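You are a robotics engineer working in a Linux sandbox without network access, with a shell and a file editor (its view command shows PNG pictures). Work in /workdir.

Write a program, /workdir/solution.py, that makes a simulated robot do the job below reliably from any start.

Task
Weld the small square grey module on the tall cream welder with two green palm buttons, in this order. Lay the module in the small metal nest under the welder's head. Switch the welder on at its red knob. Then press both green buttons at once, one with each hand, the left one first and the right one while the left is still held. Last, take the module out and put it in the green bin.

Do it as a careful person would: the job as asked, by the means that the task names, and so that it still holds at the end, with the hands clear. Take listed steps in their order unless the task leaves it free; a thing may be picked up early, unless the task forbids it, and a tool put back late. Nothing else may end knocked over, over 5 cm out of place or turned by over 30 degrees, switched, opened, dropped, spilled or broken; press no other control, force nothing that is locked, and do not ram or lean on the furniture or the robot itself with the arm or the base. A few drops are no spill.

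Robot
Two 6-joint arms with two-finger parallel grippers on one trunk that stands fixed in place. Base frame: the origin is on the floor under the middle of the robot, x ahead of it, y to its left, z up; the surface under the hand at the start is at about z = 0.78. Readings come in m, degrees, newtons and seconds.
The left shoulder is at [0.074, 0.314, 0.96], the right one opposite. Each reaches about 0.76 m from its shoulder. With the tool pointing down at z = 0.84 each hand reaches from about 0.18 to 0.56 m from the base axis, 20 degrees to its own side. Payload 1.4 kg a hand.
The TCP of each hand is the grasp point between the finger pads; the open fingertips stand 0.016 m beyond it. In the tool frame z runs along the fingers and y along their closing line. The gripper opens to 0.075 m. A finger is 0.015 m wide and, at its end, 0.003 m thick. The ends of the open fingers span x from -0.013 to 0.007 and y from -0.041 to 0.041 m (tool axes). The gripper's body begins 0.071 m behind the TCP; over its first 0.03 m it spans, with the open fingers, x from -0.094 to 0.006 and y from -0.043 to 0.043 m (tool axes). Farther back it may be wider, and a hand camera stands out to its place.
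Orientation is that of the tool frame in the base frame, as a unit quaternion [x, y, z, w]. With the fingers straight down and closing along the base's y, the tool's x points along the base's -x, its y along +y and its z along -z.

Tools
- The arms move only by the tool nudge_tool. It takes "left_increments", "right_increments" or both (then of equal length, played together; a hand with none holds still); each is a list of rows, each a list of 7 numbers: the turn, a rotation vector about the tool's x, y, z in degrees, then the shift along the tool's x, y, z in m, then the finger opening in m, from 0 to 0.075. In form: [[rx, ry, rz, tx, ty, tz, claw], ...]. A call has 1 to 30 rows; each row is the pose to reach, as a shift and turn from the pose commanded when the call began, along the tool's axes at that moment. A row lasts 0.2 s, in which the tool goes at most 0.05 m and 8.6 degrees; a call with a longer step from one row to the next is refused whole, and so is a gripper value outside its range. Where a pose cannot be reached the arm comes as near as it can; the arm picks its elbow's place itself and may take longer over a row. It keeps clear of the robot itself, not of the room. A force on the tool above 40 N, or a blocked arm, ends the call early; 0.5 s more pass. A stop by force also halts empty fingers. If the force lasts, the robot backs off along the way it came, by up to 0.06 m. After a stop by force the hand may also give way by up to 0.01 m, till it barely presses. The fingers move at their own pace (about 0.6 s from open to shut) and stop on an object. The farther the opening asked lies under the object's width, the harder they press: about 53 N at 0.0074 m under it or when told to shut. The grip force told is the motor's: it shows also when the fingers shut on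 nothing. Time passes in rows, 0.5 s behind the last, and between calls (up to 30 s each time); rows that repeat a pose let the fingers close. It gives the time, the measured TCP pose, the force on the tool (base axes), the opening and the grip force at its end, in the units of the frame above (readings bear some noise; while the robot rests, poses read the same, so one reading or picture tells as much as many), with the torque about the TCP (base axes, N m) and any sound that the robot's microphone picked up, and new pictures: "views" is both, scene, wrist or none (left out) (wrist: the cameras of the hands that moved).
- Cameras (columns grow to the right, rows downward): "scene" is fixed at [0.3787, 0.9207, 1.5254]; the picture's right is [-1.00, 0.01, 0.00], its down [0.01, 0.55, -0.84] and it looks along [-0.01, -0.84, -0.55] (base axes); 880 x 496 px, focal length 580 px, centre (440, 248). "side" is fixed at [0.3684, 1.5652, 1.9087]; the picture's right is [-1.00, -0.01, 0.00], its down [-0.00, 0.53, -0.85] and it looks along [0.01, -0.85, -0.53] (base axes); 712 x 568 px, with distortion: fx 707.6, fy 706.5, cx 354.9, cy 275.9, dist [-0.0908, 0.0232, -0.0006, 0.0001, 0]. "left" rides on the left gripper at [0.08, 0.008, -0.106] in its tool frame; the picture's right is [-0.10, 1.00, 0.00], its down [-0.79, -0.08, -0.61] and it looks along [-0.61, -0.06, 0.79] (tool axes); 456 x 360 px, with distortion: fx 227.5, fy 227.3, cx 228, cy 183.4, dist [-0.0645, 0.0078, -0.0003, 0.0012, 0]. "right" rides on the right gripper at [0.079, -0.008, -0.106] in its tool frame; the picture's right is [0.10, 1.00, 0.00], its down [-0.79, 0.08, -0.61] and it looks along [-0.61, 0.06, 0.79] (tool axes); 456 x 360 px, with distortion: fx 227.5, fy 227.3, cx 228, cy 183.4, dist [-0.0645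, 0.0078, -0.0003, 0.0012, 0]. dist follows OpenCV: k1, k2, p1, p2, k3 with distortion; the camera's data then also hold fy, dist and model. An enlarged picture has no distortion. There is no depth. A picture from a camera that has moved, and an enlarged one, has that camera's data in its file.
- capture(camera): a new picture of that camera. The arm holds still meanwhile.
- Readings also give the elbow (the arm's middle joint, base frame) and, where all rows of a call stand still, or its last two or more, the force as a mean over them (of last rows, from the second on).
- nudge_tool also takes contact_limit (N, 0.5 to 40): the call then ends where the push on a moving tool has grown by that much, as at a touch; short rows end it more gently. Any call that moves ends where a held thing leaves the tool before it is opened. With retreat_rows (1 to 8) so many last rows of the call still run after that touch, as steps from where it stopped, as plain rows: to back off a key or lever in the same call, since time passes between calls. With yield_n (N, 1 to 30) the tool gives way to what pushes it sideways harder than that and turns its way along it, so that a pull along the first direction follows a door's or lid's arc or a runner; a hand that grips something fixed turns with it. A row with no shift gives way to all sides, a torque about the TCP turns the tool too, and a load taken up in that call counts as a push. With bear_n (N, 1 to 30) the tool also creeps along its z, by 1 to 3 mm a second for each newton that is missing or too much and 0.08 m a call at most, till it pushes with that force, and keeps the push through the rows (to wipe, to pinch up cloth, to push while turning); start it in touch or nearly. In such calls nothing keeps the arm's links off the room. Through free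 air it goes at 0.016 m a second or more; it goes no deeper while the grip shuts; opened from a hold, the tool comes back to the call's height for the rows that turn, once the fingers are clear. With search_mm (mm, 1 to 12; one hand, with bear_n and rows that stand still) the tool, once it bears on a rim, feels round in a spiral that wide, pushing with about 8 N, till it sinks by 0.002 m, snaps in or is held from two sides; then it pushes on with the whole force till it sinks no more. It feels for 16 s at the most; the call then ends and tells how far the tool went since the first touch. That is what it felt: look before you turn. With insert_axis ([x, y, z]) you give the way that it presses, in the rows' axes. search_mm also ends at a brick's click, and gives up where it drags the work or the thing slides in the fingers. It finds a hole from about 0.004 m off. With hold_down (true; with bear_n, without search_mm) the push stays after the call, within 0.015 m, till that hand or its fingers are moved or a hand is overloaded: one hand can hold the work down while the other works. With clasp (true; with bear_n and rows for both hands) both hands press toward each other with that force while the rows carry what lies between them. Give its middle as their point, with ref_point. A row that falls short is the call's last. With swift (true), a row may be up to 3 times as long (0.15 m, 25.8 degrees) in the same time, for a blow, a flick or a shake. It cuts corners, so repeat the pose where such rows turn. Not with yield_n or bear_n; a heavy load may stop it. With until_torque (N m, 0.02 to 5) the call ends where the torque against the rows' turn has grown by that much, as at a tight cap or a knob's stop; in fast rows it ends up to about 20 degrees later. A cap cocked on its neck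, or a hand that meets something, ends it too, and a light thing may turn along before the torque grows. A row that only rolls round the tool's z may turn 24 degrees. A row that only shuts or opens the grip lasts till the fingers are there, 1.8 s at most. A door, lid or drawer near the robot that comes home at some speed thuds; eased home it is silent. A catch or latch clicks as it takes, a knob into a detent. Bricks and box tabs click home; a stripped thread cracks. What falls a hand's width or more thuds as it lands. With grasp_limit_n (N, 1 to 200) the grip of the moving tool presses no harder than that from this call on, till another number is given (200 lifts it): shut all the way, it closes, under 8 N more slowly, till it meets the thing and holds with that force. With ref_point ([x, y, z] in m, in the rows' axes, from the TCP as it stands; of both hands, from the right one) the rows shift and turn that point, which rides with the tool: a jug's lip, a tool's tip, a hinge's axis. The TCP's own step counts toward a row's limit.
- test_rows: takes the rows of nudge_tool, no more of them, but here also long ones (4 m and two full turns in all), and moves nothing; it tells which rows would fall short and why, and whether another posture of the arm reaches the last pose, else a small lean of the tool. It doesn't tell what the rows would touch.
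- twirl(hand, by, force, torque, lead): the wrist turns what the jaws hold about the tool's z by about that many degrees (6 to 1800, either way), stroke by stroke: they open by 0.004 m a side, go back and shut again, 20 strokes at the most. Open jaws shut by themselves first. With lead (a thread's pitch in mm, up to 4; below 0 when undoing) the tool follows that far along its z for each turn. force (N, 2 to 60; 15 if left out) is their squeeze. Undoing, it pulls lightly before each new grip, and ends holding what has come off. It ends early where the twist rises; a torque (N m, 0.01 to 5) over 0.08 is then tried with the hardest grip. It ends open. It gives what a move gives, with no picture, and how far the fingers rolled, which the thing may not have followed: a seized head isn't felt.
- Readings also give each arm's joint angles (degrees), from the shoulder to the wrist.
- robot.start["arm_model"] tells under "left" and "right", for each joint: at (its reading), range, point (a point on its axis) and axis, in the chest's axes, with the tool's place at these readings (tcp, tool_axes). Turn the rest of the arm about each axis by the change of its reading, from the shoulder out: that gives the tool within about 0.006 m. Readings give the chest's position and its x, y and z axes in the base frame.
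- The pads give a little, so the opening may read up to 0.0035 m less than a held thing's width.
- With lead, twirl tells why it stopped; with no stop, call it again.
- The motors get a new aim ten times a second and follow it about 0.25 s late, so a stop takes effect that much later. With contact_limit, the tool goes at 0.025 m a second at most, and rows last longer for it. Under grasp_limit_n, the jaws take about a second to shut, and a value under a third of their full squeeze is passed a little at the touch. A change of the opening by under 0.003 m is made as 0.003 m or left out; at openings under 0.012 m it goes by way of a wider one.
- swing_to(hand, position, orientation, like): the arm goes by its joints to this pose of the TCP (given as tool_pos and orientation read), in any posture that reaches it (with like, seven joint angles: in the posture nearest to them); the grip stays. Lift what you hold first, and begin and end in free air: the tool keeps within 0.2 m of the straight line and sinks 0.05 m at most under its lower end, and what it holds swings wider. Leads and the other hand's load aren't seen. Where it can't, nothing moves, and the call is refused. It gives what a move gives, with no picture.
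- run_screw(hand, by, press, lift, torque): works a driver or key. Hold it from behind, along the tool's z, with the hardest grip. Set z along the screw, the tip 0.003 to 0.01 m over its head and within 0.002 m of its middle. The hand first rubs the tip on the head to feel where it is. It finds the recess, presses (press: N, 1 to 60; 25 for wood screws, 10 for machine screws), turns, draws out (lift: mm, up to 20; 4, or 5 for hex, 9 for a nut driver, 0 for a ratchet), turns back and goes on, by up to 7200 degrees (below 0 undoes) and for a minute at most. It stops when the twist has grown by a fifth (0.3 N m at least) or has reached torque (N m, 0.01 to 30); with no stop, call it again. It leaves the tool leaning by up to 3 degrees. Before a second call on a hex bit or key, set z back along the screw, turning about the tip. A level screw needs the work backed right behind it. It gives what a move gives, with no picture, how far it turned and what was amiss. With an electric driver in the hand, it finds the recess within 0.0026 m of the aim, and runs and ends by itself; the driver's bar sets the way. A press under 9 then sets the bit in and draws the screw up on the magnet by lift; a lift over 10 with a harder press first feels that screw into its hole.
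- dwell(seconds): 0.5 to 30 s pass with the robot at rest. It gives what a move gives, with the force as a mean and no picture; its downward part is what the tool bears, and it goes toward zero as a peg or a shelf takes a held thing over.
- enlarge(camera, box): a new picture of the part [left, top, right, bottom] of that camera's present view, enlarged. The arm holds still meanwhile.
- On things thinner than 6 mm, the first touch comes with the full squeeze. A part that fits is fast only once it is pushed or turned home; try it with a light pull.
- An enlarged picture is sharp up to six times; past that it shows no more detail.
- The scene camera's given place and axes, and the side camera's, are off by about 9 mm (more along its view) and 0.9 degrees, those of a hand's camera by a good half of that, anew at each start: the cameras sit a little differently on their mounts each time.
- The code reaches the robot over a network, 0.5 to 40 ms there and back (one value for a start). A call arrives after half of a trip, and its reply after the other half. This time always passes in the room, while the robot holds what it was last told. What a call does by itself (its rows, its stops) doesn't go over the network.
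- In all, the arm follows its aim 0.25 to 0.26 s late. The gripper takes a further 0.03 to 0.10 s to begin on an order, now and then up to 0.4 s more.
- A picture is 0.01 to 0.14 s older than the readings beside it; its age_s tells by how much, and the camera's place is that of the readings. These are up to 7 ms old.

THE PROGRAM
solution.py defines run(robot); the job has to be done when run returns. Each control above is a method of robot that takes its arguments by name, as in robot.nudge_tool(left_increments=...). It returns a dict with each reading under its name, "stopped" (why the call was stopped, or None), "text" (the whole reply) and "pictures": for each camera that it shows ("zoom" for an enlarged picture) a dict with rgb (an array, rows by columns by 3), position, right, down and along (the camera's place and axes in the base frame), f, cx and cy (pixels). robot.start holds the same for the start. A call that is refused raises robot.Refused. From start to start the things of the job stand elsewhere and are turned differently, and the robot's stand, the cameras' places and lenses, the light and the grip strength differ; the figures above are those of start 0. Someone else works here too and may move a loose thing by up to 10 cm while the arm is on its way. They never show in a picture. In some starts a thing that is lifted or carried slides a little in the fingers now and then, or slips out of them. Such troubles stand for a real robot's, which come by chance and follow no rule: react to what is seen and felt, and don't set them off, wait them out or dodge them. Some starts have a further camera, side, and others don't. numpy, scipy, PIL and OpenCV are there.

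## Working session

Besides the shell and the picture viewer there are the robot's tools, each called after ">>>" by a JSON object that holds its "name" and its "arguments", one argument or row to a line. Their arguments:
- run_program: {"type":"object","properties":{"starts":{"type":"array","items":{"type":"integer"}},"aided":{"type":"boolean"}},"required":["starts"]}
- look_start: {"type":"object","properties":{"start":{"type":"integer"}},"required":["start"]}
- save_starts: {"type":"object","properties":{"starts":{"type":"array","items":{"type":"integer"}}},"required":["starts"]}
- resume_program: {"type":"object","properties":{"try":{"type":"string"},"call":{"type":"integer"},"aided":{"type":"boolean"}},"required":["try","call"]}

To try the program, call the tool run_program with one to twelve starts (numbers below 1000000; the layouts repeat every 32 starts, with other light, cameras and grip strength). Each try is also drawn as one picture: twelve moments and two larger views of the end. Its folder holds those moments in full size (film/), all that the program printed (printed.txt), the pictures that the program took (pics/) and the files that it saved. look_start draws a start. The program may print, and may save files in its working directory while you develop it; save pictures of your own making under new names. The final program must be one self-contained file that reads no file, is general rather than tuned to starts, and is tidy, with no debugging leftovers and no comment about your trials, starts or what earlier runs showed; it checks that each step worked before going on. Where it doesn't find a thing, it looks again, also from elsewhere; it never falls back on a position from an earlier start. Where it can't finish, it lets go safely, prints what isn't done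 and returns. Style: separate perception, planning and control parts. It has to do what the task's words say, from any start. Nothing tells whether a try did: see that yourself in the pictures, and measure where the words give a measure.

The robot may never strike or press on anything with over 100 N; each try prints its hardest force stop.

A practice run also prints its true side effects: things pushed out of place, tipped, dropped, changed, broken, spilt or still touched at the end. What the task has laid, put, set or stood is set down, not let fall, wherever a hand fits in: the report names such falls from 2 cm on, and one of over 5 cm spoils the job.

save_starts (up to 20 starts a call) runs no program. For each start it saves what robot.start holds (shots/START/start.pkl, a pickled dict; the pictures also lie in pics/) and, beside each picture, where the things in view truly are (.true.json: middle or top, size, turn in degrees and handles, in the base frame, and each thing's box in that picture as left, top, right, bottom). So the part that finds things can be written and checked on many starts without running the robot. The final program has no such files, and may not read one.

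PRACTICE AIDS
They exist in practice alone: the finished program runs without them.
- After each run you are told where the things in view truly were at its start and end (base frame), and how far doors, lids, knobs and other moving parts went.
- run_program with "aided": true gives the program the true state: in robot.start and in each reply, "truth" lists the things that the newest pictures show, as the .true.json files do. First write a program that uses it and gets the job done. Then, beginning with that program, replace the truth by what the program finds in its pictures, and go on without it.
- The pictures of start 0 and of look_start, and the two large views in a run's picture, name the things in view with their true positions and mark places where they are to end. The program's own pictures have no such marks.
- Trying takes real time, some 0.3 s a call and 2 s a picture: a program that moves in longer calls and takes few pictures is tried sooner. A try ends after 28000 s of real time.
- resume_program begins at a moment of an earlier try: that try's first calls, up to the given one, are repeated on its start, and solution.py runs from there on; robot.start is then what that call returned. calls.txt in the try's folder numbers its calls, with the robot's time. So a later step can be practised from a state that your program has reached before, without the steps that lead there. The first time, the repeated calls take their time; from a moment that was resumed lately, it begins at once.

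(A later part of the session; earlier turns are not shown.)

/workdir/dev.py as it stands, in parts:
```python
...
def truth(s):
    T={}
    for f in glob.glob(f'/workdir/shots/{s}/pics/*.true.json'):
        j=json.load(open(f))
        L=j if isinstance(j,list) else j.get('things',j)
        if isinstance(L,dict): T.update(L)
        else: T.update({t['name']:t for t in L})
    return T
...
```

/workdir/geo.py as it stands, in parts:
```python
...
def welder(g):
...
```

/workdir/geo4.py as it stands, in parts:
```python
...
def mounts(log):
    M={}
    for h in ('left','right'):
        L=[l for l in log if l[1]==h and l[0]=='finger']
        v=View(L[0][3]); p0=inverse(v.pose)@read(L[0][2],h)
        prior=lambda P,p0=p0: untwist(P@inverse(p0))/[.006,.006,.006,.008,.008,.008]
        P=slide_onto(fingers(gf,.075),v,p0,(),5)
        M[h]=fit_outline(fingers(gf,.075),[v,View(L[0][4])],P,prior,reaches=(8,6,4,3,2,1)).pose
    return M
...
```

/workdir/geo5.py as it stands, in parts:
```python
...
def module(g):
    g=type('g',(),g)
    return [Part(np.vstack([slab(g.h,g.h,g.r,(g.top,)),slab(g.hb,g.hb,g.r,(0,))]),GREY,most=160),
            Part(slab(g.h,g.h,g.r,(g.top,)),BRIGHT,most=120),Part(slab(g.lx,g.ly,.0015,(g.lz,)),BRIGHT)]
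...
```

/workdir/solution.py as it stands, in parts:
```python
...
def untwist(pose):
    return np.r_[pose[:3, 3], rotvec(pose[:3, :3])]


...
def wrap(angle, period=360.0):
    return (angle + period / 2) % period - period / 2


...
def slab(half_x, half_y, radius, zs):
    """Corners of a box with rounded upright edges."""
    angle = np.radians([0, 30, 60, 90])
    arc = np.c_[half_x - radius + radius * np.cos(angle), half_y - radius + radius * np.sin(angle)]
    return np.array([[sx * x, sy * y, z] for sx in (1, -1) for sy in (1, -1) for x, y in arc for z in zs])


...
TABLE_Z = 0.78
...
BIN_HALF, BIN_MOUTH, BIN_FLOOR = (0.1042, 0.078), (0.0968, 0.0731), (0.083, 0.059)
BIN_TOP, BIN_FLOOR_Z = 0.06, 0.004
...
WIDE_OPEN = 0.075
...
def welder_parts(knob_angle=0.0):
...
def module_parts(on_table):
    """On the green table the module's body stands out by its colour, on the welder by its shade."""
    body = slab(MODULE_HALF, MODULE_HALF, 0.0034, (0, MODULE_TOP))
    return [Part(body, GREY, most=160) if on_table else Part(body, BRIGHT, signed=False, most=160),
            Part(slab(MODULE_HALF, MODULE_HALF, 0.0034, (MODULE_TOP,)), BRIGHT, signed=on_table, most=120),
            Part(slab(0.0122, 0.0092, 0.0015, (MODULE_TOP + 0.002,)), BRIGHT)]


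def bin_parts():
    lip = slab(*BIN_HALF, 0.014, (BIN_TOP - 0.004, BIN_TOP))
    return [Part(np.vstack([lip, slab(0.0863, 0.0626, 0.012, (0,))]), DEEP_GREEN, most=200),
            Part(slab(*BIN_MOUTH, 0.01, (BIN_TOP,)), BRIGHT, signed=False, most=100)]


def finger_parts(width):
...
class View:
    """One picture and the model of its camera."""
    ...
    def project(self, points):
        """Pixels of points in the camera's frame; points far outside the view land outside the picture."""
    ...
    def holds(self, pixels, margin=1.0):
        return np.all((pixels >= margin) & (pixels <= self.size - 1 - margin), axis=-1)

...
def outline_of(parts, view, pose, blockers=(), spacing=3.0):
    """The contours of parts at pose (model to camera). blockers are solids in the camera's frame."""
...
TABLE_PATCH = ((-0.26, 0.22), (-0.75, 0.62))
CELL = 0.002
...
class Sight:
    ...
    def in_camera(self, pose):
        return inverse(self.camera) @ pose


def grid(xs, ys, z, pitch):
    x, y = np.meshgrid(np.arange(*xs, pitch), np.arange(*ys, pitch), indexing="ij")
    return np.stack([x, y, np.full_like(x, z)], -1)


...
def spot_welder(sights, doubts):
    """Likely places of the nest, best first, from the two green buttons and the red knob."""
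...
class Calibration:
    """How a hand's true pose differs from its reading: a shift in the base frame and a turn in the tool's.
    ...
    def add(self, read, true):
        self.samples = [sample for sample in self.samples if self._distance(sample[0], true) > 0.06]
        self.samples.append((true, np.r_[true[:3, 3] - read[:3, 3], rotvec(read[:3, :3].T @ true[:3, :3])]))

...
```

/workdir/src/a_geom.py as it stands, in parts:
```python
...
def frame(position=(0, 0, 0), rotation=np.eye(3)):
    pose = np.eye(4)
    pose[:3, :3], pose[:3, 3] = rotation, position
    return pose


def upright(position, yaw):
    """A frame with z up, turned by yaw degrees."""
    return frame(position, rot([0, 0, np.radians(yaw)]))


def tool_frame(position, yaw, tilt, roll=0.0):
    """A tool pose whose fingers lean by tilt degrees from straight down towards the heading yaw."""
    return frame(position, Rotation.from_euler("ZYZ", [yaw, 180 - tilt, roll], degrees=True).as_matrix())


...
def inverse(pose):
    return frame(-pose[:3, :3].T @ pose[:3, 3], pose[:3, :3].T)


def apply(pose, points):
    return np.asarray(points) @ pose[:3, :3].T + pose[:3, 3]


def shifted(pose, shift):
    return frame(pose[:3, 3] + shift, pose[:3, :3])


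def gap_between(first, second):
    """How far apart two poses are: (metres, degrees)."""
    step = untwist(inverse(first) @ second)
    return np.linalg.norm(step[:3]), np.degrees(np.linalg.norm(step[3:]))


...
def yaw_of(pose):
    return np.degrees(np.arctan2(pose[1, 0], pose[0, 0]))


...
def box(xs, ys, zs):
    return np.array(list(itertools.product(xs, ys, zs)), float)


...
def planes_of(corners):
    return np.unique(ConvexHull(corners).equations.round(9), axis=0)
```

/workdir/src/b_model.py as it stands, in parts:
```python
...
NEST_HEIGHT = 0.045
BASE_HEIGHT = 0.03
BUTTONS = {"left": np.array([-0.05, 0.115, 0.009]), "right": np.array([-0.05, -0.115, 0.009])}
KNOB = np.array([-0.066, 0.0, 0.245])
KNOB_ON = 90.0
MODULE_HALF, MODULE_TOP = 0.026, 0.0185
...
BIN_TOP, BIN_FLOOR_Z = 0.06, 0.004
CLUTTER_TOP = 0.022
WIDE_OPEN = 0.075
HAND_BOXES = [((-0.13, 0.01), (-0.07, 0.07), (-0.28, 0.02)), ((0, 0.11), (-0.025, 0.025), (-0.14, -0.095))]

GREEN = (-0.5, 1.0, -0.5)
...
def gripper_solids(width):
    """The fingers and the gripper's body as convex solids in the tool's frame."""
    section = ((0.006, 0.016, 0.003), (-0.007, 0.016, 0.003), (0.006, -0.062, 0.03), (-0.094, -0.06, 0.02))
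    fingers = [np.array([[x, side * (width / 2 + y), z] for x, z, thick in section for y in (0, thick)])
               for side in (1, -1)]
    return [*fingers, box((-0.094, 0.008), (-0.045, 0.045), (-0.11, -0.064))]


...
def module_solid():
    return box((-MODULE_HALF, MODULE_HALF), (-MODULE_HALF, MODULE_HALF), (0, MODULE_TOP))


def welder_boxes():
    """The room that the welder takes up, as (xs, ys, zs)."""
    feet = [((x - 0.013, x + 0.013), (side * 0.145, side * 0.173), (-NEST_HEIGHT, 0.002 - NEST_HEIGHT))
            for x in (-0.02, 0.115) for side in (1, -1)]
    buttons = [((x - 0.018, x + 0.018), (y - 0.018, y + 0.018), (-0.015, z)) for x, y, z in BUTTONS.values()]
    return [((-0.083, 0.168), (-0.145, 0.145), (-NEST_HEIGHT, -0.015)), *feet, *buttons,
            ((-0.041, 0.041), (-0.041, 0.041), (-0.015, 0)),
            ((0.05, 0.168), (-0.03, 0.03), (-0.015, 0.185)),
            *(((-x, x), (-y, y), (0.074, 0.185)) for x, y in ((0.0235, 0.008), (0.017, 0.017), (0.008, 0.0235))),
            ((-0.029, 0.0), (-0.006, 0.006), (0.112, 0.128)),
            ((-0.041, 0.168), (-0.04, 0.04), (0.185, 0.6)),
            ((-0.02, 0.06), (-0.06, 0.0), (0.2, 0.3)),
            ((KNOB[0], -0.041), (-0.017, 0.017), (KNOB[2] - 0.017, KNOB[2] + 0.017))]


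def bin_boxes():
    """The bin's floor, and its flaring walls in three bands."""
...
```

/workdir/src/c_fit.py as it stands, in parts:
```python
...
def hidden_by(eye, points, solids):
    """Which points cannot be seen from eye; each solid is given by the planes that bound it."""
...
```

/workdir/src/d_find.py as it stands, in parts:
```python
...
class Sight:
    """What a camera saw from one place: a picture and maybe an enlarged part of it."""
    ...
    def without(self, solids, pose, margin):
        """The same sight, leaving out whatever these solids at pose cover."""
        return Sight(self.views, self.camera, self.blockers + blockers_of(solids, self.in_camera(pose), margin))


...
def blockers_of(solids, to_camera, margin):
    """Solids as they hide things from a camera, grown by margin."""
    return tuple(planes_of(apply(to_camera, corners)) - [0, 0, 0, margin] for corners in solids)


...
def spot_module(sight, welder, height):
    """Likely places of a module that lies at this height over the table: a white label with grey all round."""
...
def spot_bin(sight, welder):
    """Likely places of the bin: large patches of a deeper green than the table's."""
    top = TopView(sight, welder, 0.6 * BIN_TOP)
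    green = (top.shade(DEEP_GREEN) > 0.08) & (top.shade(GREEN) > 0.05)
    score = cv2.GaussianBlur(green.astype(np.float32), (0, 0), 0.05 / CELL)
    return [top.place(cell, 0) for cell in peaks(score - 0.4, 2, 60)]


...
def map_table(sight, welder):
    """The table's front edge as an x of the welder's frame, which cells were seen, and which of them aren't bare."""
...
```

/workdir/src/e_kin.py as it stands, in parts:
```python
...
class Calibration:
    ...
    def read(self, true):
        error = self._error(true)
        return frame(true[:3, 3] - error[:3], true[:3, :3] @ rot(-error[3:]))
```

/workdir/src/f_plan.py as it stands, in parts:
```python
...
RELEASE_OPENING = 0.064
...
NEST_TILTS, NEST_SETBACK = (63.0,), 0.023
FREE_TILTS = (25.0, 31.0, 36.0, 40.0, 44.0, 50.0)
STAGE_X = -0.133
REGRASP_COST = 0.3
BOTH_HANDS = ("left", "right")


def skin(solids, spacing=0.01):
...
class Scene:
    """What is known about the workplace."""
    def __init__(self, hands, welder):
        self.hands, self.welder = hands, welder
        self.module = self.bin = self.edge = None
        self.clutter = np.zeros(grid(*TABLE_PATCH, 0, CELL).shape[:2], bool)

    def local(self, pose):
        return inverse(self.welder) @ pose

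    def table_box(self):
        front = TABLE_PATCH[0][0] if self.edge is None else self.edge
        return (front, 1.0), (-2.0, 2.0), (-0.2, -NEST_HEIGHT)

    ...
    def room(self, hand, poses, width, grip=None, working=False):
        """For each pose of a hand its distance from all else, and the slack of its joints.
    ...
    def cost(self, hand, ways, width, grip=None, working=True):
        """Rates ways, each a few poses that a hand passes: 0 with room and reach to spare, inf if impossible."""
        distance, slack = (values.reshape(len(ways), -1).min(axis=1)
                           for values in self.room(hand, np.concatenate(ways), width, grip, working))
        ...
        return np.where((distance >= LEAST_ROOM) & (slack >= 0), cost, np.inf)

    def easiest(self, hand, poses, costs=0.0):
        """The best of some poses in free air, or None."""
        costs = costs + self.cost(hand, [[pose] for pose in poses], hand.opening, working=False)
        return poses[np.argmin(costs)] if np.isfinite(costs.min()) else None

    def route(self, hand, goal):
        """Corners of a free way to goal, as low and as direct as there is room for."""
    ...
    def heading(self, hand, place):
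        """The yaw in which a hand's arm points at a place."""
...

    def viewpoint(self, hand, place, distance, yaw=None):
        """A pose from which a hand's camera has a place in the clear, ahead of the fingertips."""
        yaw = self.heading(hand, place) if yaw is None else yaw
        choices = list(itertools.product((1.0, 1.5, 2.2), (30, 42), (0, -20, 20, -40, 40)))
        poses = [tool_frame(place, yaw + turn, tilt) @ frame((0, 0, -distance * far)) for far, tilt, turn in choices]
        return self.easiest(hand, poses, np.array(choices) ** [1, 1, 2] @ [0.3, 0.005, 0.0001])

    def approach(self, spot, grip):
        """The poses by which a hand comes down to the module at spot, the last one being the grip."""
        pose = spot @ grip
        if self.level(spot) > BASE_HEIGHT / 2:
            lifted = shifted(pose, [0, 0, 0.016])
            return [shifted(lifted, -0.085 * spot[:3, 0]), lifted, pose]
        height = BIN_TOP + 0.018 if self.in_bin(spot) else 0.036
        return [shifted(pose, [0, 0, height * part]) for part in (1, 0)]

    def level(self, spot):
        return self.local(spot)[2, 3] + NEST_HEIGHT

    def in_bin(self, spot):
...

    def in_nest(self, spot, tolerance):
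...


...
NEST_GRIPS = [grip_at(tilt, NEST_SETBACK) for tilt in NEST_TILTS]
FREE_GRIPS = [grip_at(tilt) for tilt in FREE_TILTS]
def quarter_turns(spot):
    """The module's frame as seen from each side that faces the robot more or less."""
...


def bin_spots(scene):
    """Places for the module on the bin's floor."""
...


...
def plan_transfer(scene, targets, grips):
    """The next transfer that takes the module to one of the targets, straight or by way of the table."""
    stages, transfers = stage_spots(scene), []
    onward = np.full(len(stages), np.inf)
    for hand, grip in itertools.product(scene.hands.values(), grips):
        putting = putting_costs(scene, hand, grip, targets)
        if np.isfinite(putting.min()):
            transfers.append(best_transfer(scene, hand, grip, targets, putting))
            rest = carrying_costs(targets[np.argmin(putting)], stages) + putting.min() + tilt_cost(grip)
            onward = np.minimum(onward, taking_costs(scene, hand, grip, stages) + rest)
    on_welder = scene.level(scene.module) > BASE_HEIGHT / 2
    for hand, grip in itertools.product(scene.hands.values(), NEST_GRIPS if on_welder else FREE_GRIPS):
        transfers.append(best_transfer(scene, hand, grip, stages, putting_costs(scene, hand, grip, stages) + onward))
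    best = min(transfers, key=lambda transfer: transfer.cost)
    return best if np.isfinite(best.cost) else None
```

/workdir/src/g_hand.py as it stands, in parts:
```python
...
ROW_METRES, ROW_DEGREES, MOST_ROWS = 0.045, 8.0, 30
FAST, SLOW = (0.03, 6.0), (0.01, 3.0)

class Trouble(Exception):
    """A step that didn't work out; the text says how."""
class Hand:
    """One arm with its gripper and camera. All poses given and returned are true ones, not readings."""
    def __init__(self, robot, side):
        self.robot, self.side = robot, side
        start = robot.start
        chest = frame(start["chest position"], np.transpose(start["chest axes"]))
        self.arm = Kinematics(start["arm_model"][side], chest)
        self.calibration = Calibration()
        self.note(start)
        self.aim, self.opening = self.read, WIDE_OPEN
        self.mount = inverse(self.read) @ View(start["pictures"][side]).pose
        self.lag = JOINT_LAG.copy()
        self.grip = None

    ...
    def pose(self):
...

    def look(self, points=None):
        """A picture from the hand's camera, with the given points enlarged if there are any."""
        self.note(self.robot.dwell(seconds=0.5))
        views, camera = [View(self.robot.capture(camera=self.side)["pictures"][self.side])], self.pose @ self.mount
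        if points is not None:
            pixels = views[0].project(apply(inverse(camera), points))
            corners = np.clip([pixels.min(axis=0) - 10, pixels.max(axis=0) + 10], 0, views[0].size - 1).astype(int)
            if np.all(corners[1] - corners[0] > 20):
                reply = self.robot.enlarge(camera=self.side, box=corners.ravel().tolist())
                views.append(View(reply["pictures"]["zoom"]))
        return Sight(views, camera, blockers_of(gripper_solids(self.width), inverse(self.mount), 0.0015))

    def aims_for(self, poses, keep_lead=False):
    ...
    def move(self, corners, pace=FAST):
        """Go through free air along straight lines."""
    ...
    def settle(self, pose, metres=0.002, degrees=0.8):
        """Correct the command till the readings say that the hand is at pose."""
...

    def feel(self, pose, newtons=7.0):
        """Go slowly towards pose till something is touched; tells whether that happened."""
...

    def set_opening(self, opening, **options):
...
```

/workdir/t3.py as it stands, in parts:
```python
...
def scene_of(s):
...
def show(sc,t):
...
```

```bash
cd /workdir && python3 - <<'E'
import re
def sub(f,a,b):
    s=open(f).read(); assert s.count(a)==1,(f,a,s.count(a)); open(f,'w').write(s.replace(a,b))
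sub('src/b_model.py','BUTTONS = {','BASE_BOX = ((-0.083, 0.168), (-0.145, 0.145), (-NEST_HEIGHT, BASE_HEIGHT - NEST_HEIGHT))\nNEST_BOX = ((-0.041, 0.041), (-0.041, 0.041), (BASE_HEIGHT - NEST_HEIGHT, 0))\nBUTTONS = {')
sub('src/b_model.py','''    return [((-0.083, 0.168), (-0.145, 0.145), (-NEST_HEIGHT, -0.015)), *feet, *buttons,
            ((-0.041, 0.041), (-0.041, 0.041), (-0.015, 0)),
''','''    return [BASE_BOX, NEST_BOX, *feet, *buttons,
''')
sub('src/b_model.py','WIDE_OPEN = 0.075\n','WIDE_OPEN = 0.075\nFINGERTIP = np.array([0.005, 0.0, 0.016])\n')
sub('src/f_plan.py','FREE_TILTS = (25.0, 31.0, 36.0, 40.0, 44.0, 50.0)','FREE_TILTS = (25.0, 31.0, 36.0, 40.0, 44.0, 49.0, 52.0)')
sub('src/f_plan.py','BOTH_HANDS = ("left", "right")\n','')
sub('src/f_plan.py','''        self.module = self.bin = self.edge = None
''','''        self.module = self.bin = self.edge = None
        self.knob = 0.0
''')
sub('src/f_plan.py','''    def easiest(self, hand, poses, costs=0.0):
        """The best of some poses in free air, or None."""
        costs = costs + self.cost(hand, [[pose] for pose in poses], hand.opening, working=False)
        return poses[np.argmin(costs)] if np.isfinite(costs.min()) else None

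''','')
sub('src/f_plan.py','''    def viewpoint(self, hand, place, distance, yaw=None):
        """A pose from which a hand's camera has a place in the clear, ahead of the fingertips."""
        yaw = self.heading(hand, place) if yaw is None else yaw
        choices = list(itertools.product((1.0, 1.5, 2.2), (30, 42), (0, -20, 20, -40, 40)))
        poses = [tool_frame(place, yaw + turn, tilt) @ frame((0, 0, -distance * far)) for far, tilt, turn in choices]
        return self.easiest(hand, poses, np.array(choices) ** [1, 1, 2] @ [0.3, 0.005, 0.0001])
''','''    def solids(self):
        """The welder and the bin as convex solids in the base frame."""
        things = [(self.welder, welder_boxes()), (self.bin, bin_boxes())]
        return [apply(pose, box(*sides)) for pose, boxes in things if pose is not None for sides in boxes]

    def viewpoints(self, hand, place, distance):
        """Different poses from which a hand's camera has a place in the clear ahead of the fingertips, best first."""
        yaw = 0.5 * self.heading(hand, place)
        choices = list(itertools.product((1.0, 1.4, 2.0), (5, 18, 30, 42), (0, -20, 20, -40, 40)))
        poses = [tool_frame(place, yaw + turn, tilt) @ frame((0, 0, -distance * far)) for far, tilt, turn in choices]
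        costs = np.abs(np.subtract(choices, (1, 28, 0))) @ [0.6, 0.01, 0.005]
        costs += self.cost(hand, [[pose] for pose in poses], hand.opening, working=False)
        marks = place + box((-MODULE_HALF, 0, MODULE_HALF), (-MODULE_HALF, MODULE_HALF), (0.005, MODULE_TOP))
        planes = [planes_of(solid) for solid in self.solids()]
        costs += [3 * hidden_by((pose @ hand.mount)[:3, 3], marks, planes).mean() for pose in poses]
        chosen = []
        for index in np.argsort(costs):
            if np.isfinite(costs[index]) and all(gap_between(poses[index], other)[0] > 0.07 for other in chosen):
                chosen.append(poses[index])
        return chosen
''')
sub('src/f_plan.py','''        if self.level(spot) > BASE_HEIGHT / 2:
            lifted''','''        if self.on_welder(spot):
            lifted''')
sub('src/f_plan.py','''    def level(self, spot):
        return self.local(spot)[2, 3] + NEST_HEIGHT
''','''    def laid(self, pose):
        """The module's pose if it lies flat on whatever is under this pose."""
        x, y = self.local(pose)[:2, 3]
        tops = [zs[1] for xs, ys, zs in (BASE_BOX, NEST_BOX) if xs[0] < x < xs[1] and ys[0] < y < ys[1]]
        flat = upright(apply(self.welder, [x, y, max(tops, default=-NEST_HEIGHT)]), yaw_of(pose))
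        return shifted(flat, [0, 0, BIN_FLOOR_Z * self.in_bin(flat)])

    def on_welder(self, spot):
        return self.local(spot)[2, 3] + NEST_HEIGHT > BASE_HEIGHT / 2
''')
sub('src/f_plan.py','''    on_welder = scene.level(scene.module) > BASE_HEIGHT / 2
    for hand, grip in itertools.product(scene.hands.values(), NEST_GRIPS if on_welder else FREE_GRIPS):''','''    for hand, grip in itertools.product(scene.hands.values(), NEST_GRIPS if scene.on_welder(scene.module) else FREE_GRIPS):''')
open('src/f_plan.py','a').write('''

def plan_turn(scene, hand):
    """The poses for turning the knob (in front of it, on it, turned, clear of it), and their cost."""
    start, end = (scene.welder @ tool_frame(KNOB, 0, 90, roll) for roll in (scene.knob, KNOB_ON + KNOB_EXTRA))
    poses = [start @ frame((0, 0, -0.06)), start, end, end @ frame((0, 0, -0.06))]
    slack = scene.room(hand, poses, KNOB_OPENING)[1].min()
    return poses, -slack if slack >= 0 else np.inf


def plan_press(scene, hand):
    """The pose in which a hand's shut fingertips touch the top of its button, or None."""
    top = apply(scene.welder, BUTTONS[hand.side])
    choices = list(itertools.product(range(20, 81, 6), (0, -12, 12, -24, 24)))
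    poses = [tool_frame(top, scene.heading(hand, top) + turn, tilt) @ frame(-FINGERTIP) for tilt, turn in choices]
    costs = scene.cost(hand, [[shifted(pose, [0, 0, BUTTON_HOVER]), pose] for pose in poses], 0.0)
    costs += np.abs(choices) @ [0.006, 0.002]
    return poses[np.argmin(costs)] if np.isfinite(costs.min()) else None
''')
sub('src/f_plan.py','REGRASP_COST = 0.3\n','REGRASP_COST = 0.3\nKNOB_OPENING, KNOB_EXTRA = 0.04, 4.0\nBUTTON_HOVER = 0.03\n')
sub('src/g_hand.py','''        self.robot, self.side = robot, side
''','''        self.robot, self.side = robot, side
        self.outward = 1 if side == "left" else -1
''')
sub('src/g_hand.py','''        return Sight(views, camera, blockers_of(gripper_solids(self.width), inverse(self.mount), 0.0015))
''','''        sight = Sight(views, camera, blockers_of(gripper_solids(self.width), inverse(self.mount), 0.0015))
        return sight if self.grip is None else sight.without([module_solid()], self.pose @ inverse(self.grip), 0.005)
''')
sub('t3.py','BOTH_HANDS',"('left','right')")
E
cat > t5.py <<'E'
from t3 import *
for s in map(int,sys.argv[1:]):
    sc=scene_of(s); out=[str(sc.welder[:2,3])]
    for h in sc.hands.values():
        p,c=plan_turn(sc,h); q=plan_press(sc,h)
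        if q is None: out.append(f'{h.side} knob {np.degrees(-c):.0f} press NONE'); continue
        d,sl=sc.room(h,[shifted(q,[0,0,.03]),q],0.0,None,True)
        out.append(f'{h.side} knob {np.degrees(-c):.0f} press tilt {np.degrees(np.arccos(-q[2,2])):.0f} yaw {np.degrees(np.arctan2(q[1,2],q[0,2])):.0f} d {d.min()*1e3:.0f} sl {np.degrees(sl.min()):.0f}')
    print(s,' | '.join(out),flush=True)
E
python3 t5.py $(seq 0 31)
```

```text
0 [0.59 0.1 ] | left knob 20 press tilt 20 yaw -10 d 21 sl 36 | right knob 20 press tilt 32 yaw 31 d 27 sl 36
1 [0.69 0.05] | left knob 20 press tilt 32 yaw -13 d 25 sl 11 | right knob 20 press tilt 44 yaw 22 d 36 sl 30
2 [0.69 0.  ] | left knob 20 press tilt 38 yaw -18 d 29 sl 23 | right knob 20 press tilt 38 yaw 18 d 32 sl 23
3 [0.64 0.05] | left knob 20 press tilt 26 yaw -14 d 22 sl 26 | right knob 20 press tilt 32 yaw 24 d 28 sl 24
4 [0.69 0.  ] | left knob 20 press tilt 38 yaw -18 d 29 sl 23 | right knob 20 press tilt 38 yaw 18 d 32 sl 23
5 [0.64 0.  ] | left knob 20 press tilt 26 yaw -19 d 19 sl 16 | right knob 20 press tilt 32 yaw 19 d 26 sl 34
6 [0.69 0.1 ] | left knob 20 press tilt 32 yaw -8 d 27 sl 19 | right knob 19 press tilt 44 yaw 26 d 37 sl 16
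7 [0.69 0.1 ] | left knob 20 press tilt 32 yaw -8 d 27 sl 19 | right knob 19 press tilt 44 yaw 26 d 37 sl 16
8 [0.64 0.1 ] | left knob 20 press tilt 20 yaw -9 d 22 sl 13 | right knob 20 press tilt 38 yaw 28 d 31 sl 28
9 [0.69 0.05] | left knob 20 press tilt 32 yaw -13 d 25 sl 12 | right knob 20 press tilt 44 yaw 22 d 36 sl 30
10 [0.69 0.  ] | left knob 20 press tilt 38 yaw -18 d 29 sl 23 | right knob 20 press tilt 38 yaw 18 d 32 sl 23
11 [0.64 0.1 ] | left knob 20 press tilt 20 yaw -9 d 22 sl 13 | right knob 20 press tilt 38 yaw 28 d 31 sl 28
12 [0.69 0.  ] | left knob 20 press tilt 38 yaw -18 d 29 sl 23 | right knob 20 press tilt 38 yaw 18 d 32 sl 23
13 [0.64 0.05] | left knob 20 press tilt 26 yaw -14 d 22 sl 26 | right knob 20 press tilt 32 yaw 24 d 28 sl 24
14 [0.64 0.1 ] | left knob 20 press tilt 20 yaw -9 d 22 sl 13 | right knob 20 press tilt 38 yaw 28 d 31 sl 28
15 [0.64 0.  ] | left knob 20 press tilt 26 yaw -19 d 19 sl 16 | right knob 20 press tilt 32 yaw 19 d 26 sl 34
16 [ 0.64 -0.05] | left knob 20 press tilt 32 yaw -24 d 23 sl 24 | right knob 20 press tilt 32 yaw 14 d 24 sl 41
17 [0.64 0.  ] | left knob 20 press tilt 26 yaw -19 d 19 sl 16 | right knob 20 press tilt 32 yaw 19 d 26 sl 34
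18 [0.69 0.05] | left knob 20 press tilt 32 yaw -13 d 25 sl 12 | right knob 20 press tilt 44 yaw 22 d 36 sl 30
19 [0.64 0.  ] | left knob 20 press tilt 26 yaw -19 d 19 sl 16 | right knob 20 press tilt 32 yaw 19 d 26 sl 34
20 [0.69 0.1 ] | left knob 20 press tilt 32 yaw -8 d 27 sl 19 | right knob 19 press tilt 44 yaw 26 d 37 sl 16
21 [0.64 0.  ] | left knob 20 press tilt 26 yaw -19 d 19 sl 17 | right knob 20 press tilt 32 yaw 19 d 26 sl 34
22 [0.64 0.05] | left knob 20 press tilt 26 yaw -14 d 22 sl 26 | right knob 20 press tilt 32 yaw 24 d 28 sl 24
23 [0.64 0.25] | left knob 20 press tilt 20 yaw 7 d 26 sl 15 | right knob -inf press tilt 56 yaw 39 d 32 sl 24
24 [0.64 0.05] | left knob 20 press tilt 26 yaw -14 d 22 sl 26 | right knob 20 press tilt 32 yaw 24 d 28 sl 24
25 [0.64 0.  ] | left knob 20 press tilt 26 yaw -19 d 19 sl 16 | right knob 20 press tilt 32 yaw 19 d 26 sl 34
26 [0.59 0.05] | left knob 20 press tilt 26 yaw -16 d 21 sl 46 | right knob 20 press tilt 32 yaw 26 d 27 sl 47
27 [0.69 0.  ] | left knob 20 press tilt 38 yaw -18 d 29 sl 23 | right knob 20 press tilt 38 yaw 18 d 32 sl 23
28 [0.64 0.05] | left knob 20 press tilt 26 yaw -14 d 22 sl 26 | right knob 20 press tilt 32 yaw 24 d 28 sl 24
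29 [0.69 0.05] | left knob 20 press tilt 32 yaw -13 d 25 sl 12 | right knob 20 press tilt 44 yaw 22 d 36 sl 30
30 [0.69 0.05] | left knob 20 press tilt 32 yaw -13 d 25 sl 12 | right knob 20 press tilt 44 yaw 22 d 36 sl 30
31 [0.59 0.1 ] | left knob 20 press tilt 20 yaw -10 d 21 sl 36 | right knob 20 press tilt 32 yaw 31 d 27 sl 36
```

```bash
cd /workdir && cat > src/h_look.py <<'E'


# ---------------------------------------------------------------- control: going to look

GOOD_FIT = 0.5
NEAR, FAR = 0.11, 0.22
LOOKOUTS = {"left": ((-0.07, 0.2), (-0.17, 0.03), (-0.07, 0.42)), "right": ((-0.02, -0.36), (-0.13, -0.15))}


def go(scene, hand, goal):
    """Take a hand to goal by a free way."""
    corners = scene.route(hand, goal)
    if corners is None:
        raise Trouble(f"the {hand.side} hand has no free way")
    hand.move(corners)


def rest(scene, hands):
    """Draw hands back from the work."""
    for hand in hands:
        goal = tool_frame([0.3, 0.4 * hand.outward, TABLE_Z + 0.22], 0, 15)
        if gap_between(hand.pose, goal)[0] > 0.04:
            go(scene, hand, goal)


def make_room(scene, hand):
    rest(scene, [other for other in scene.hands.values() if other is not hand])


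def visit(scene, hand, poses):
    """Go in turn to each of the poses that the hand has a free way to."""
    for pose in poses:
        make_room(scene, hand)
        corners = scene.route(hand, pose)
        if corners is not None:
            hand.move(corners)
            yield pose


def calibrate_camera(scene, hand):
    """Find how the camera sits on the hand from where it sees the fingers against the table."""
    places = ((0.3, 0), (0.36, 25), (0.22, -10))
    poses = [scene.welder @ tool_frame([-0.22, hand.outward * y, 0.13], hand.outward * yaw, 10) for y, yaw in places]
    for _ in visit(scene, hand, poses):
        sight = hand.look(apply(hand.pose, box((-0.03, 0.015), (-0.06, 0.06), (0.0, 0.016))))
        fit = fit_near(finger_parts(hand.width), Sight(sight.views, sight.camera), hand.pose,
                       np.repeat([0.006, 0.008], 3), pivot=hand.mount, search=5)
        if fit.support > GOOD_FIT:
            hand.mount = inverse(fit.pose) @ sight.camera
            return
    print(f"The {hand.side} fingers weren't made out; going by the camera's given place.")


def fit_welder(scene, hand, sight, search):
    if scene.module is not None and hand.grip is None:
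        sight = sight.without([module_solid()], scene.module, 0.006)
    doubt = hand.calibration.doubt(hand.pose)
    fit = fit_near(welder_parts(scene.knob), sight, scene.welder, doubt, scene.local(hand.pose), search)
    return fit if fit.support > GOOD_FIT and fit.count >= 30 else None


def register(scene, hand, sight, search=2.5):
    """Correct a hand's calibration, and the sight, by where the welder shows; tells whether it did show."""
    fit = fit_welder(scene, hand, sight, search)
    if fit is not None:
        hand.calibration.add(hand.read, scene.welder @ inverse(fit.pose) @ hand.pose)
        sight.camera = hand.pose @ hand.mount
    return fit is not None


def face_welder(scene, hand):
    """Bring a hand before the welder and tie its readings to it; the first hand also settles where the welder is."""
    places = ((-0.2, 0.1, 0.2, -20, 38), (-0.23, 0.0, 0.17, 0, 42), (-0.24, 0.2, 0.22, -35, 35))
    poses = [scene.welder @ tool_frame([x, hand.outward * y, z], hand.outward * yaw, tilt)
             for x, y, z, yaw, tilt in places]
    for _ in visit(scene, hand, poses):
        sight = hand.look()
        fit = fit_welder(scene, hand, sight, 12)
        if fit is None:
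            continue
        if not any(other.calibration.samples for other in scene.hands.values()):
            turn = yaw_of(fit.pose) if abs(yaw_of(fit.pose)) > 10 else 0.0
            scene.welder = upright([*fit.pose[:2, 3], TABLE_Z + NEST_HEIGHT], turn)
        hand.calibration.add(hand.read, scene.welder @ inverse(fit.pose) @ hand.pose)
        register(scene, hand, hand.look(apply(scene.welder, box((-0.07, 0.04), (-0.135, 0.135), (-0.01, 0.01)))))
        return True
    return False


def find_welder(robot, hands):
    """The scene round the welder, with both hands tied to it."""
    for hand in hands.values():
        hand.move([shifted(hand.pose, [-0.03, 0, 0.08])])
    pictures = robot.start["pictures"]
    fixed = [name for name in pictures if name not in hands]
    for attempt in range(3):
        sights = [Sight([View(pictures[name])], View(pictures[name]).pose) for name in fixed]
        sights += [hand.look() for hand in hands.values() if attempt]
        doubts = [1.5] * len(fixed) + [6.0] * len(hands)
        for welder in spot_welder(sights, doubts)[max(0, attempt - 1):][:1]:
            scene = Scene(hands, welder)
            for hand in hands.values():
                hand.calibration = Calibration()
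            for hand in hands.values():
                calibrate_camera(scene, hand)
                if not face_welder(scene, hand):
                    break
            else:
                return scene
            rest(scene, hands.values())
        pictures = {name: robot.capture(camera=name)["pictures"][name] for name in fixed}
    raise Trouble("the welder wasn't found")


def fit_module(scene, sight, guess, turns, search=0.0):
    """The module's pose near guess, trying it turned by each of turns; None if it doesn't show there."""
    guesses = [guess @ upright((0, 0, 0), turn) for turn in turns]
    fit = fit_lying(module_parts(not scene.on_welder(guess)), sight.without(scene.solids(), np.eye(4), -0.002),
                    guesses, search)
    flat = scene.laid(fit.pose)
    level = gap_between(fit.pose, flat)[0] < 0.012
    return fit.pose if fit.support > GOOD_FIT and fit.count >= 25 and level else None


def fit_bin(sight, guess, turns):
    fit = fit_lying(bin_parts(), sight, [guess @ upright((0, 0, 0), turn) for turn in turns], search=4)
    return fit.pose if fit.support > GOOD_FIT and fit.count >= 60 else None


def survey(scene, hand):
    """Look at the table from where the hand is, and note what shows of its edge, bin, module and clutter."""
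    sight = hand.look()
    register(scene, hand, sight)
    table = sight.without([box(*sides) for sides in welder_boxes()], scene.welder, 0.004)
    for place in spot_bin(table, scene.welder) if scene.bin is None else ():
        found = fit_bin(table, upright(place, 0), range(0, 180, 20))
        if found is not None:
            scene.bin = upright([*found[:2, 3], TABLE_Z], yaw_of(found))
            break
    for height in (0, BASE_HEIGHT, NEST_HEIGHT):
        for place in spot_module(sight, scene.welder, height):
            guess = scene.laid(upright(place, 0))
            if scene.module is None and abs(guess[2, 3] - place[2]) < 0.006:
                found = fit_module(scene, sight, guess, range(0, 180, 30))
                scene.module = None if found is None else scene.laid(found)
    if scene.bin is not None:
        table = table.without([slab(*BIN_HALF, 0.01, (0, BIN_TOP))], scene.bin, 0.012)
    if scene.module is not None:
        table = table.without([module_solid()], scene.module, 0.012)
    scene.note_table(*map_table(table, scene.welder))


def search(scene, first=None):
    """Look round till the module, the bin and the table's edge are known, beginning at the place first."""
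    stops = [(scene.hands[side], apply(scene.welder, [x, y, -NEST_HEIGHT]))
             for side, places in LOOKOUTS.items() for x, y in places]
    stops = [stops[index] for index in (0, 1, 3, 2, 4)]
    if first is not None:
        stops.insert(0, (scene.hands["left" if scene.local(first)[1, 3] > -0.12 else "right"], first[:3, 3]))
    for attempt, (hand, place) in itertools.product(range(3), stops):
        for _ in visit(scene, hand, scene.viewpoints(hand, place, FAR)[attempt:attempt + 1]):
            survey(scene, hand)
        missing = [name for name in ("module", "bin", "edge") if getattr(scene, name) is None]
        if not missing:
            return
    raise Trouble(f"the {' and the '.join(missing)} couldn't be found")


def measure_module(scene, hand):
    """Note exactly where the module lies, as seen from where the hand is; tells whether it showed."""
    sight = hand.look(apply(scene.module, box((-0.045, 0.045), (-0.045, 0.045), (0, MODULE_TOP))))
    tied = register(scene, hand, sight)
    found = fit_module(scene, sight, scene.module, (0, 90), search=3)
    if found is None:
        return False
    scene.module = scene.laid(found)
    if not (tied and scene.on_welder(found)):
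        hand.calibration.add(hand.read, shifted(hand.pose, scene.module[:3, 3] - found[:3, 3]))
    return True


def inspect_module(scene, hand):
    """Check from close by that the module is where it should be, and search for it if it isn't."""
    for _ in range(2):
        for _ in visit(scene, hand, scene.viewpoints(hand, scene.module[:3, 3], NEAR)[:2]):
            if measure_module(scene, hand):
                return
        last, scene.module = scene.module, None
        search(scene, last)
        hand = scene.hands["left" if scene.local(scene.module)[1, 3] > -0.12 else "right"]
E
cat > src/i_job.py <<'E'


# ---------------------------------------------------------------- control: handling the module

GRIP_NEWTONS = 25.0
HELD_WIDTHS = (0.046, 0.058)
MOST_TRANSFERS = 10
NEST_AIM, NEST_PLAY = 0.003, 0.007


def tie_to_welder(scene, hand):
    if not register(scene, hand, hand.look(apply(scene.welder, box((-0.07, 0.04), (-0.135, 0.135), (-0.01, 0.12))))):
        raise Trouble(f"the {hand.side} hand's camera didn't make out the welder")


def take(scene, transfer):
    """Grip the module and lift it."""
    hand = transfer.hand
    make_room(scene, hand)
    go(scene, hand, scene.approach(transfer.source, transfer.grip)[0])
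    if scene.on_welder(transfer.source):
        tie_to_welder(scene, hand)
    elif not measure_module(scene, hand):
        raise Trouble("the module isn't where it was")
    source = min(quarter_turns(scene.module), key=lambda turn: gap_between(turn, transfer.source)[1])
    if np.any(np.greater(gap_between(source, transfer.source), (0.012, 10))):
        raise Trouble("the module has been moved")
    *above, down = scene.approach(source, transfer.grip)
    hand.move(above, SLOW)
    hand.settle(above[-1])
    if hand.feel(down):
        if hand.pose[2, 3] > down[2, 3] + 0.006:
            raise Trouble("the fingers met something on their way down")
        hand.move([shifted(hand.pose, [0, 0, 0.003])], SLOW)
    hand.set_opening(0.0, grasp_limit_n=GRIP_NEWTONS)
    if not HELD_WIDTHS[0] < hand.width < HELD_WIDTHS[1]:
        raise Trouble("the fingers didn't shut on the module")
    ahead, _, height = (inverse(source) @ hand.pose)[:3, 3]
    hand.grip = frame([ahead, 0, height], transfer.grip[:3, :3])
    hand.move(scene.approach(source, hand.grip)[-2::-1], SLOW)


def set_down(scene, hand, spot, tolerance):
    """Lower the held module till it stands within tolerance of spot, let go and draw back."""
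    *above, down = scene.approach(spot, hand.grip)
    offset = np.zeros(3)
    for _ in range(4):
        hand.move([shifted(pose, offset) for pose in (above[-1:] if offset.any() else above)], SLOW)
        touched = hand.feel(shifted(down, offset - [0, 0, 0.012]), 5.0)
        if not hand.holds():
            raise Trouble("the module slipped out of the fingers")
        miss = hand.pose[:3, 3] - down[:3, 3]
        if not touched or miss[2] > 0.015:
            raise Trouble("the module didn't come to stand where it should")
        if np.linalg.norm(miss[:2]) < tolerance:
            break
        offset[:2] -= miss[:2]
    scene.module = scene.laid(hand.pose @ inverse(hand.grip))
    hand.set_opening(RELEASE_OPENING)
    hand.grip = None
    hand.move([shifted(pose, [*miss[:2], max(miss[2], 0)]) for pose in above[::-1]], SLOW)
    hand.set_opening(WIDE_OPEN)


def put(scene, hand, spot):
    """Carry the held module to spot and leave it there."""
    go(scene, hand, scene.approach(spot, hand.grip)[0])
    if scene.on_welder(spot):
        tie_to_welder(scene, hand)
    elif scene.in_bin(spot):
        found = fit_bin(hand.look(), scene.bin, (0,))
        if found is None or np.any(np.greater(gap_between(found, scene.bin), (0.02, 10))):
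            scene.bin = None
            raise Trouble("the bin isn't where it was")
        before, scene.bin = scene.bin, upright([*found[:2, 3], TABLE_Z], yaw_of(found))
        spot = scene.bin @ inverse(before) @ spot
    set_down(scene, hand, spot, 0.002 if scene.on_welder(spot) else 0.008)


def let_go(scene, hand, spot):
    """After trouble: set the module down at spot if it is still held, and raise the open hand."""
    if hand.grip is not None and hand.holds():
        go(scene, hand, scene.approach(spot, hand.grip)[0])
        set_down(scene, hand, spot, np.inf)
        return
    if hand.grip is not None:
        scene.module, hand.grip = scene.laid(hand.pose @ inverse(hand.grip)), None
    hand.set_opening(WIDE_OPEN)
    hand.move([shifted(hand.pose, [0, 0, 0.016])], SLOW)


def bring(scene, spots, grips, arrived):
    """Take the module to one of spots(), in as many transfers as it needs, till arrived(tries) is seen to hold."""
    for tries in range(MOST_TRANSFERS):
        if scene.bin is None:
            search(scene)
        if arrived(tries):
            return
        transfer = plan_transfer(scene, spots(), grips)
        if transfer is None:
            raise Trouble("there is no room to take the module there")
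        try:
            take(scene, transfer)
            put(scene, transfer.hand, transfer.target)
        except Trouble as trouble:
            print(f"Trying again: {trouble}.")
            let_go(scene, transfer.hand, transfer.source)
        inspect_module(scene, transfer.hand)
    raise Trouble("the module didn't get there")


def load_nest(scene):
    search(scene)
    inspect_module(scene, scene.hands["left" if scene.local(scene.module)[1, 3] > -0.12 else "right"])
    bring(scene, lambda: [scene.welder], NEST_GRIPS,
          lambda tries: scene.in_nest(scene.module, NEST_AIM if tries < 5 else NEST_PLAY))


def unload_nest(scene):
    bring(scene, lambda: bin_spots(scene), FREE_GRIPS, lambda tries: scene.in_bin(scene.module))


# ---------------------------------------------------------------- control: working the welder

def switch_on(scene):
    pass


def press_buttons(scene):
    pass


# ---------------------------------------------------------------- the job

STEPS = (("lay the module in the nest", load_nest), ("switch the welder on", switch_on),
         ("press both green buttons", press_buttons), ("put the module in the green bin", unload_nest))


def run(robot):
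    hands = {side: Hand(robot, side) for side in ("left", "right")}
    steps, scene = list(STEPS), None
    try:
        scene = find_welder(robot, hands)
        while steps:
            steps[0][1](scene)
            print(f"Done: {steps.pop(0)[0]}.")
    except (Trouble, robot.Refused) as trouble:
        print(f"Stopped: {trouble}. Not done: {'; '.join(name for name, _ in steps)}.")
    if scene is not None:
        rest(scene, hands.values())
E
python3 - <<'E'
def sub(f,a,b):
    s=open(f).read(); assert s.count(a)==1,(f,a,s.count(a)); open(f,'w').write(s.replace(a,b))
sub('/workdir/src/g_hand.py','''    def look(self, points=None):''','''    def holds(self):
        return HELD_WIDTHS[0] < self.width < HELD_WIDTHS[1]

    def look(self, points=None):''')
sub('/workdir/src/g_hand.py','FAST, SLOW =','HELD_WIDTHS = (0.046, 0.058)\nFAST, SLOW =')
sub('/workdir/src/i_job.py','HELD_WIDTHS = (0.046, 0.058)\n','')
sub('/workdir/src/i_job.py','if not HELD_WIDTHS[0] < hand.width < HELD_WIDTHS[1]:','if not hand.holds():')
sub('/workdir/src/f_plan.py','''    def table_box(self):''','''    def note_table(self, edge, seen, odd):
        if self.edge is None:
            self.edge = edge
        behind = grid(*TABLE_PATCH, 0, CELL)[..., 0] > self.table_box()[0][0] + 0.02
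        self.clutter = np.where(seen, odd, self.clutter) & behind

    def table_box(self):''')
E
cat > debug.py <<'E'


# ======== development only
import os, sys, time, pickle
np.set_printoptions(precision=1, suppress=True, linewidth=200)
class DBG: n=0; truth={}; scene=None; t=0.0; calls=0; save=True; fits=[]
_U=np.array([1e3,1e3,1e3,57.3,57.3,57.3])
def _log(*a): 
    with open('log.txt','a') as f: print(f'[{DBG.calls:3d} {DBG.t:5.0f}]',*a,file=f)
def _draw(parts,sight,pose,name):
    ims=[]
    for v in sight.views:
        im=v.rgb[...,::-1].copy(); s=560/im.shape[1] if im.shape[1]/im.shape[0]>560/440 else 440/im.shape[0]
        im=cv2.resize(im,None,fx=s,fy=s,interpolation=cv2.INTER_CUBIC)
        o=outline_of(parts,v,sight.in_camera(pose),sight.blockers)
        for p in v.project(apply(sight.in_camera(pose),o.points)):
            cv2.circle(im,tuple(int(q) for q in np.round(((p+0.5)*s-0.5)*16)),14,(255,0,255),-1,cv2.LINE_AA,4)
        im=im[::-1,::-1]; ims.append(np.pad(im,((0,441-im.shape[0]),(0,0),(0,0))))
    cv2.imwrite(f'f{DBG.n:03d}_{name}.jpg',np.hstack(ims)); DBG.n+=1
def _keep(name,parts,sight,guess,extra):
    DBG.fits.append(dict(n=DBG.n,name=name,views=[{**v.__dict__,'_maps':{}} for v in sight.views],camera=sight.camera.copy(),blockers=sight.blockers,guess=guess,truth=dict(DBG.truth),
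        scene=None if DBG.scene is None else {k:getattr(DBG.scene,k) for k in ('welder','bin','module','edge','knob')},**extra))
_fit_near=fit_near
def fit_near(parts,sight,guess,sigmas,pivot=np.eye(4),search=0.0):
    fit=_fit_near(parts,sight,guess,sigmas,pivot,search); who=sys._getframe(1).f_code.co_name
    if who not in ('<listcomp>','fit_lying'):
        _log(f'f{DBG.n} {who} sup {fit.support:.2f} n {fit.count}',untwist(inverse(guess)@fit.pose)*_U)
        _keep(who,parts,sight,guess,dict(sigmas=sigmas,pivot=pivot,search=search,fit=fit.pose)); _draw(parts,sight,fit.pose,who)
    return fit
_fit_lying=fit_lying
def fit_lying(parts,sight,guesses,*a,**k):
    fit=_fit_lying(parts,sight,guesses,*a,**k); who=sys._getframe(1).f_code.co_name
    name={'fit_module':'switch module','fit_bin':'parts bin'}.get(who); L=DBG.scene.local(fit.pose); txt=''
    if name in DBG.truth:
        T=DBG.truth[name]; N=np.array(DBG.nest); tr=np.r_[T['centre'][:2],T['foot_top_z'][0]]-N
        txt=f"err {(L[:3,3]-tr)*1e3} {wrap(yaw_of(L)-T['yaw'],90):.1f} true {tr*1e3} {wrap(T['yaw'],90):.1f} tilt {T['tilt']}"
    _log(f'f{DBG.n} {who} sup {fit.support:.2f} n {fit.count} at {L[:3,3]*1e3} {wrap(yaw_of(L),90):.1f} tilt {np.degrees(np.arccos(min(1,L[2,2]))):.1f}',txt)
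    _keep(who,parts,sight,guesses[0],dict(fit=fit.pose)); _draw(parts,sight,fit.pose,who)
    return fit
_si=Scene.__init__
def _init(self,*a): _si(self,*a); DBG.scene=self
Scene.__init__=_init
_pt=plan_transfer
def plan_transfer(scene,*a):
    t=_pt(scene,*a)
    if t is not None:
        L=scene.local(t.target); _log(f'PLAN {t.hand.side} tilt {np.degrees(np.arccos(-t.grip[2,2])):.0f} yaw {yaw_of(t.source):.0f} -> {L[:3,3]*1e3} {yaw_of(L):.0f} cost {t.cost:.1f} edge {scene.edge}',
          'room',1e3*scene.room(t.hand,scene.approach(t.source,t.grip),.075,None,True)[0].min().round(4),1e3*scene.room(t.hand,scene.approach(t.target,t.grip),RELEASE_OPENING,t.grip,True)[0].min().round(4))
    cv2.imwrite(f'clutter{DBG.n:03d}.png',255*scene.clutter[::-1,::-1].astype(np.uint8))
    return t
_feel=Hand.feel
def _f(self,pose,*a,**k):
    r=_feel(self,pose,*a,**k); _log('feel',self.side,r,'miss',(self.pose[:3,3]-pose[:3,3])*1e3,'rot',untwist(inverse(pose)@self.pose)[3:]*57.3,'F',self.force); return r
Hand.feel=_f
_so=Hand.set_opening
def _s(self,o,**k):
    r=_so(self,o,**k); _log('opening',self.side,o,'->',self.width); return r
Hand.set_opening=_s
class _Robot:
    def __init__(s,r): s._r=r; s._note(r.start)
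    def _note(s,rep):
        DBG.t=rep.get('t',DBG.t); T=rep.get('truth')
        if T:
            DBG.truth.update({t['name']:t for t in T} if isinstance(T,list) else T)
            if 'ultrasonic welder nest' in DBG.truth: DBG.nest=DBG.truth['ultrasonic welder nest']['top']
    def __getattr__(s,k):
        a=getattr(s._r,k)
        if k in('Refused','start'): return a
        def call(**kw):
            rep=a(**kw); DBG.calls+=1; s._note(rep)
            if rep.get('stopped'): _log('STOPPED',rep['stopped'])
            for line in rep.get('text','').split('\n'):
                if any(w in line.lower() for w in('sound','heard','click','thud','reach','short')): _log('TEXT',line[:300])
            return rep
        return call
_run=run
_print=print
def print(*a,**k):
    if 'file' not in k: _log('PRINT',*a)
    _print(*a,**k)
def run(robot):
    try: _run(_Robot(robot))
    finally:
        if DBG.save: pickle.dump(DBG.fits,open('fits.pkl','wb'))
        _log('END cpu',time.process_time())
E
cat > build.sh <<'E'
#!/bin/sh
cd /workdir; if [ "$1" = final ]; then cat src/*.py > solution.py; else cat src/*.py debug.py $1 > solution.py; fi; python3 -m py_compile solution.py
E
chmod +x build.sh; ./build.sh
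```

```text
(no output)
```

>>> {"name": "run_program", "arguments": {
  "starts": [0],
  "aided": true
}}

```text
start 0: the program ran to its end; ended at 377 s after 274 calls; force stops 0; side effects: none; picture: runs/014_start0/film.png
truly, at the start (base frame, m): switch module middle [0.547, 0.327, 0.79], turned -165.0 degrees; ultrasonic welder nest top [0.59, 0.1, 0.825], turned -90.0 degrees; ultrasonic welder power switch middle [0.539, 0.1, 1.07], turned to -0.0 degrees (shut 0.0, open 90.0); ultrasonic welder left palm button middle [0.54, 0.215, 0.822], slid to -0.0 (shut 0.0, open 0.004); ultrasonic welder right palm button middle [0.54, -0.015, 0.822], slid to -0.0 (shut 0.0, open 0.004); parts bin middle [0.509, -0.194, 0.81], turned 100.0 degrees; insulating tape middle [0.49, 0.506, 0.789], turned 0.0 degrees; cross screwdriver middle [0.55, -0.63, 0.795], turned 15.0 degrees; screw station power switch middle [0.547, -0.685, 0.825], turned to -0.0 degrees (shut 0.0, open 90.0); ultrasonic welder tool middle [0.59, 0.1, 0.91], slid to -0.0 (shut 0.0, open 0.012)
truly, at the end (base frame, m): switch module middle [0.517, 0.102, 0.818], turned -85.0 degrees; ultrasonic welder nest top [0.59, 0.1, 0.825], turned -90.0 degrees; ultrasonic welder power switch middle [0.539, 0.1, 1.07], turned to -0.0 degrees (shut 0.0, open 90.0); ultrasonic welder left palm button middle [0.54, 0.215, 0.822], slid to -0.0 (shut 0.0, open 0.004); ultrasonic welder right palm button middle [0.54, -0.015, 0.822], slid to -0.0 (shut 0.0, open 0.004); parts bin middle [0.509, -0.194, 0.81], turned 100.0 degrees; insulating tape middle [0.49, 0.506, 0.789], turned 0.0 degrees; cross screwdriver middle [0.55, -0.63, 0.795], turned 15.0 degrees; ultrasonic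 welder ram middle [0.59, 0.1, 1.008], slid to -0.0 (shut 0.0, open 0.06); ultrasonic welder tool middle [0.59, 0.1, 0.91], slid to -0.0 (shut 0.0, open 0.012); screw station power switch middle [0.547, -0.685, 0.825], turned to -0.0 degrees (shut 0.0, open 90.0)
truly, parts that move: ultrasonic welder power switch turns from 0 (shut) to 90 (open) degrees: -0 at the start, -0 to -0 on the way, -0 at the end; ultrasonic welder left palm button slides from 0 (shut) to 4 (open) mm: -0 at the start, -0 to -0 on the way, -0 at the end; ultrasonic welder right palm button slides from 0 (shut) to 4 (open) mm: -0 at the start, -0 to -0 on the way, -0 at the end; screw station power switch turns from 0 (shut) to 90 (open) degrees: -0 at the start, -0 to -0 on the way, -0 at the end; ultrasonic welder tool slides from 0 (shut) to 12 (open) mm: -0 at the start, -0 to -0 on the way, -0 at the end; ultrasonic welder ram slides from 0 (shut) to 60 (open) mm: -0 at the start, -0 to -0 on the way, -0 at the end
Trying again: the module isn't where it was.
Done: lay the module in the nest.
Done: switch the welder on.
Done: press both green buttons.
Trying again: the module didn't come to stand where it should.
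Trying again: the left hand was stopped on its way (stopped in row 8 (left hand): the held thing left the tool; the commanded pose is now the measured one).
Trying again: the fingers met something on their way down.
Trying again: the fingers met something on their way down.
Trying again: the fingers met something on their way down.
Trying again: the fingers met something on their way down.
Trying again: the fingers met something on their way down.
Trying again: the fingers met something on their way down.
Trying again: the fingers met something on their way down.
Trying again: the fingers met something on their way down.
Stopped: the module didn't get there. Not done: put the module in the green bin.
```

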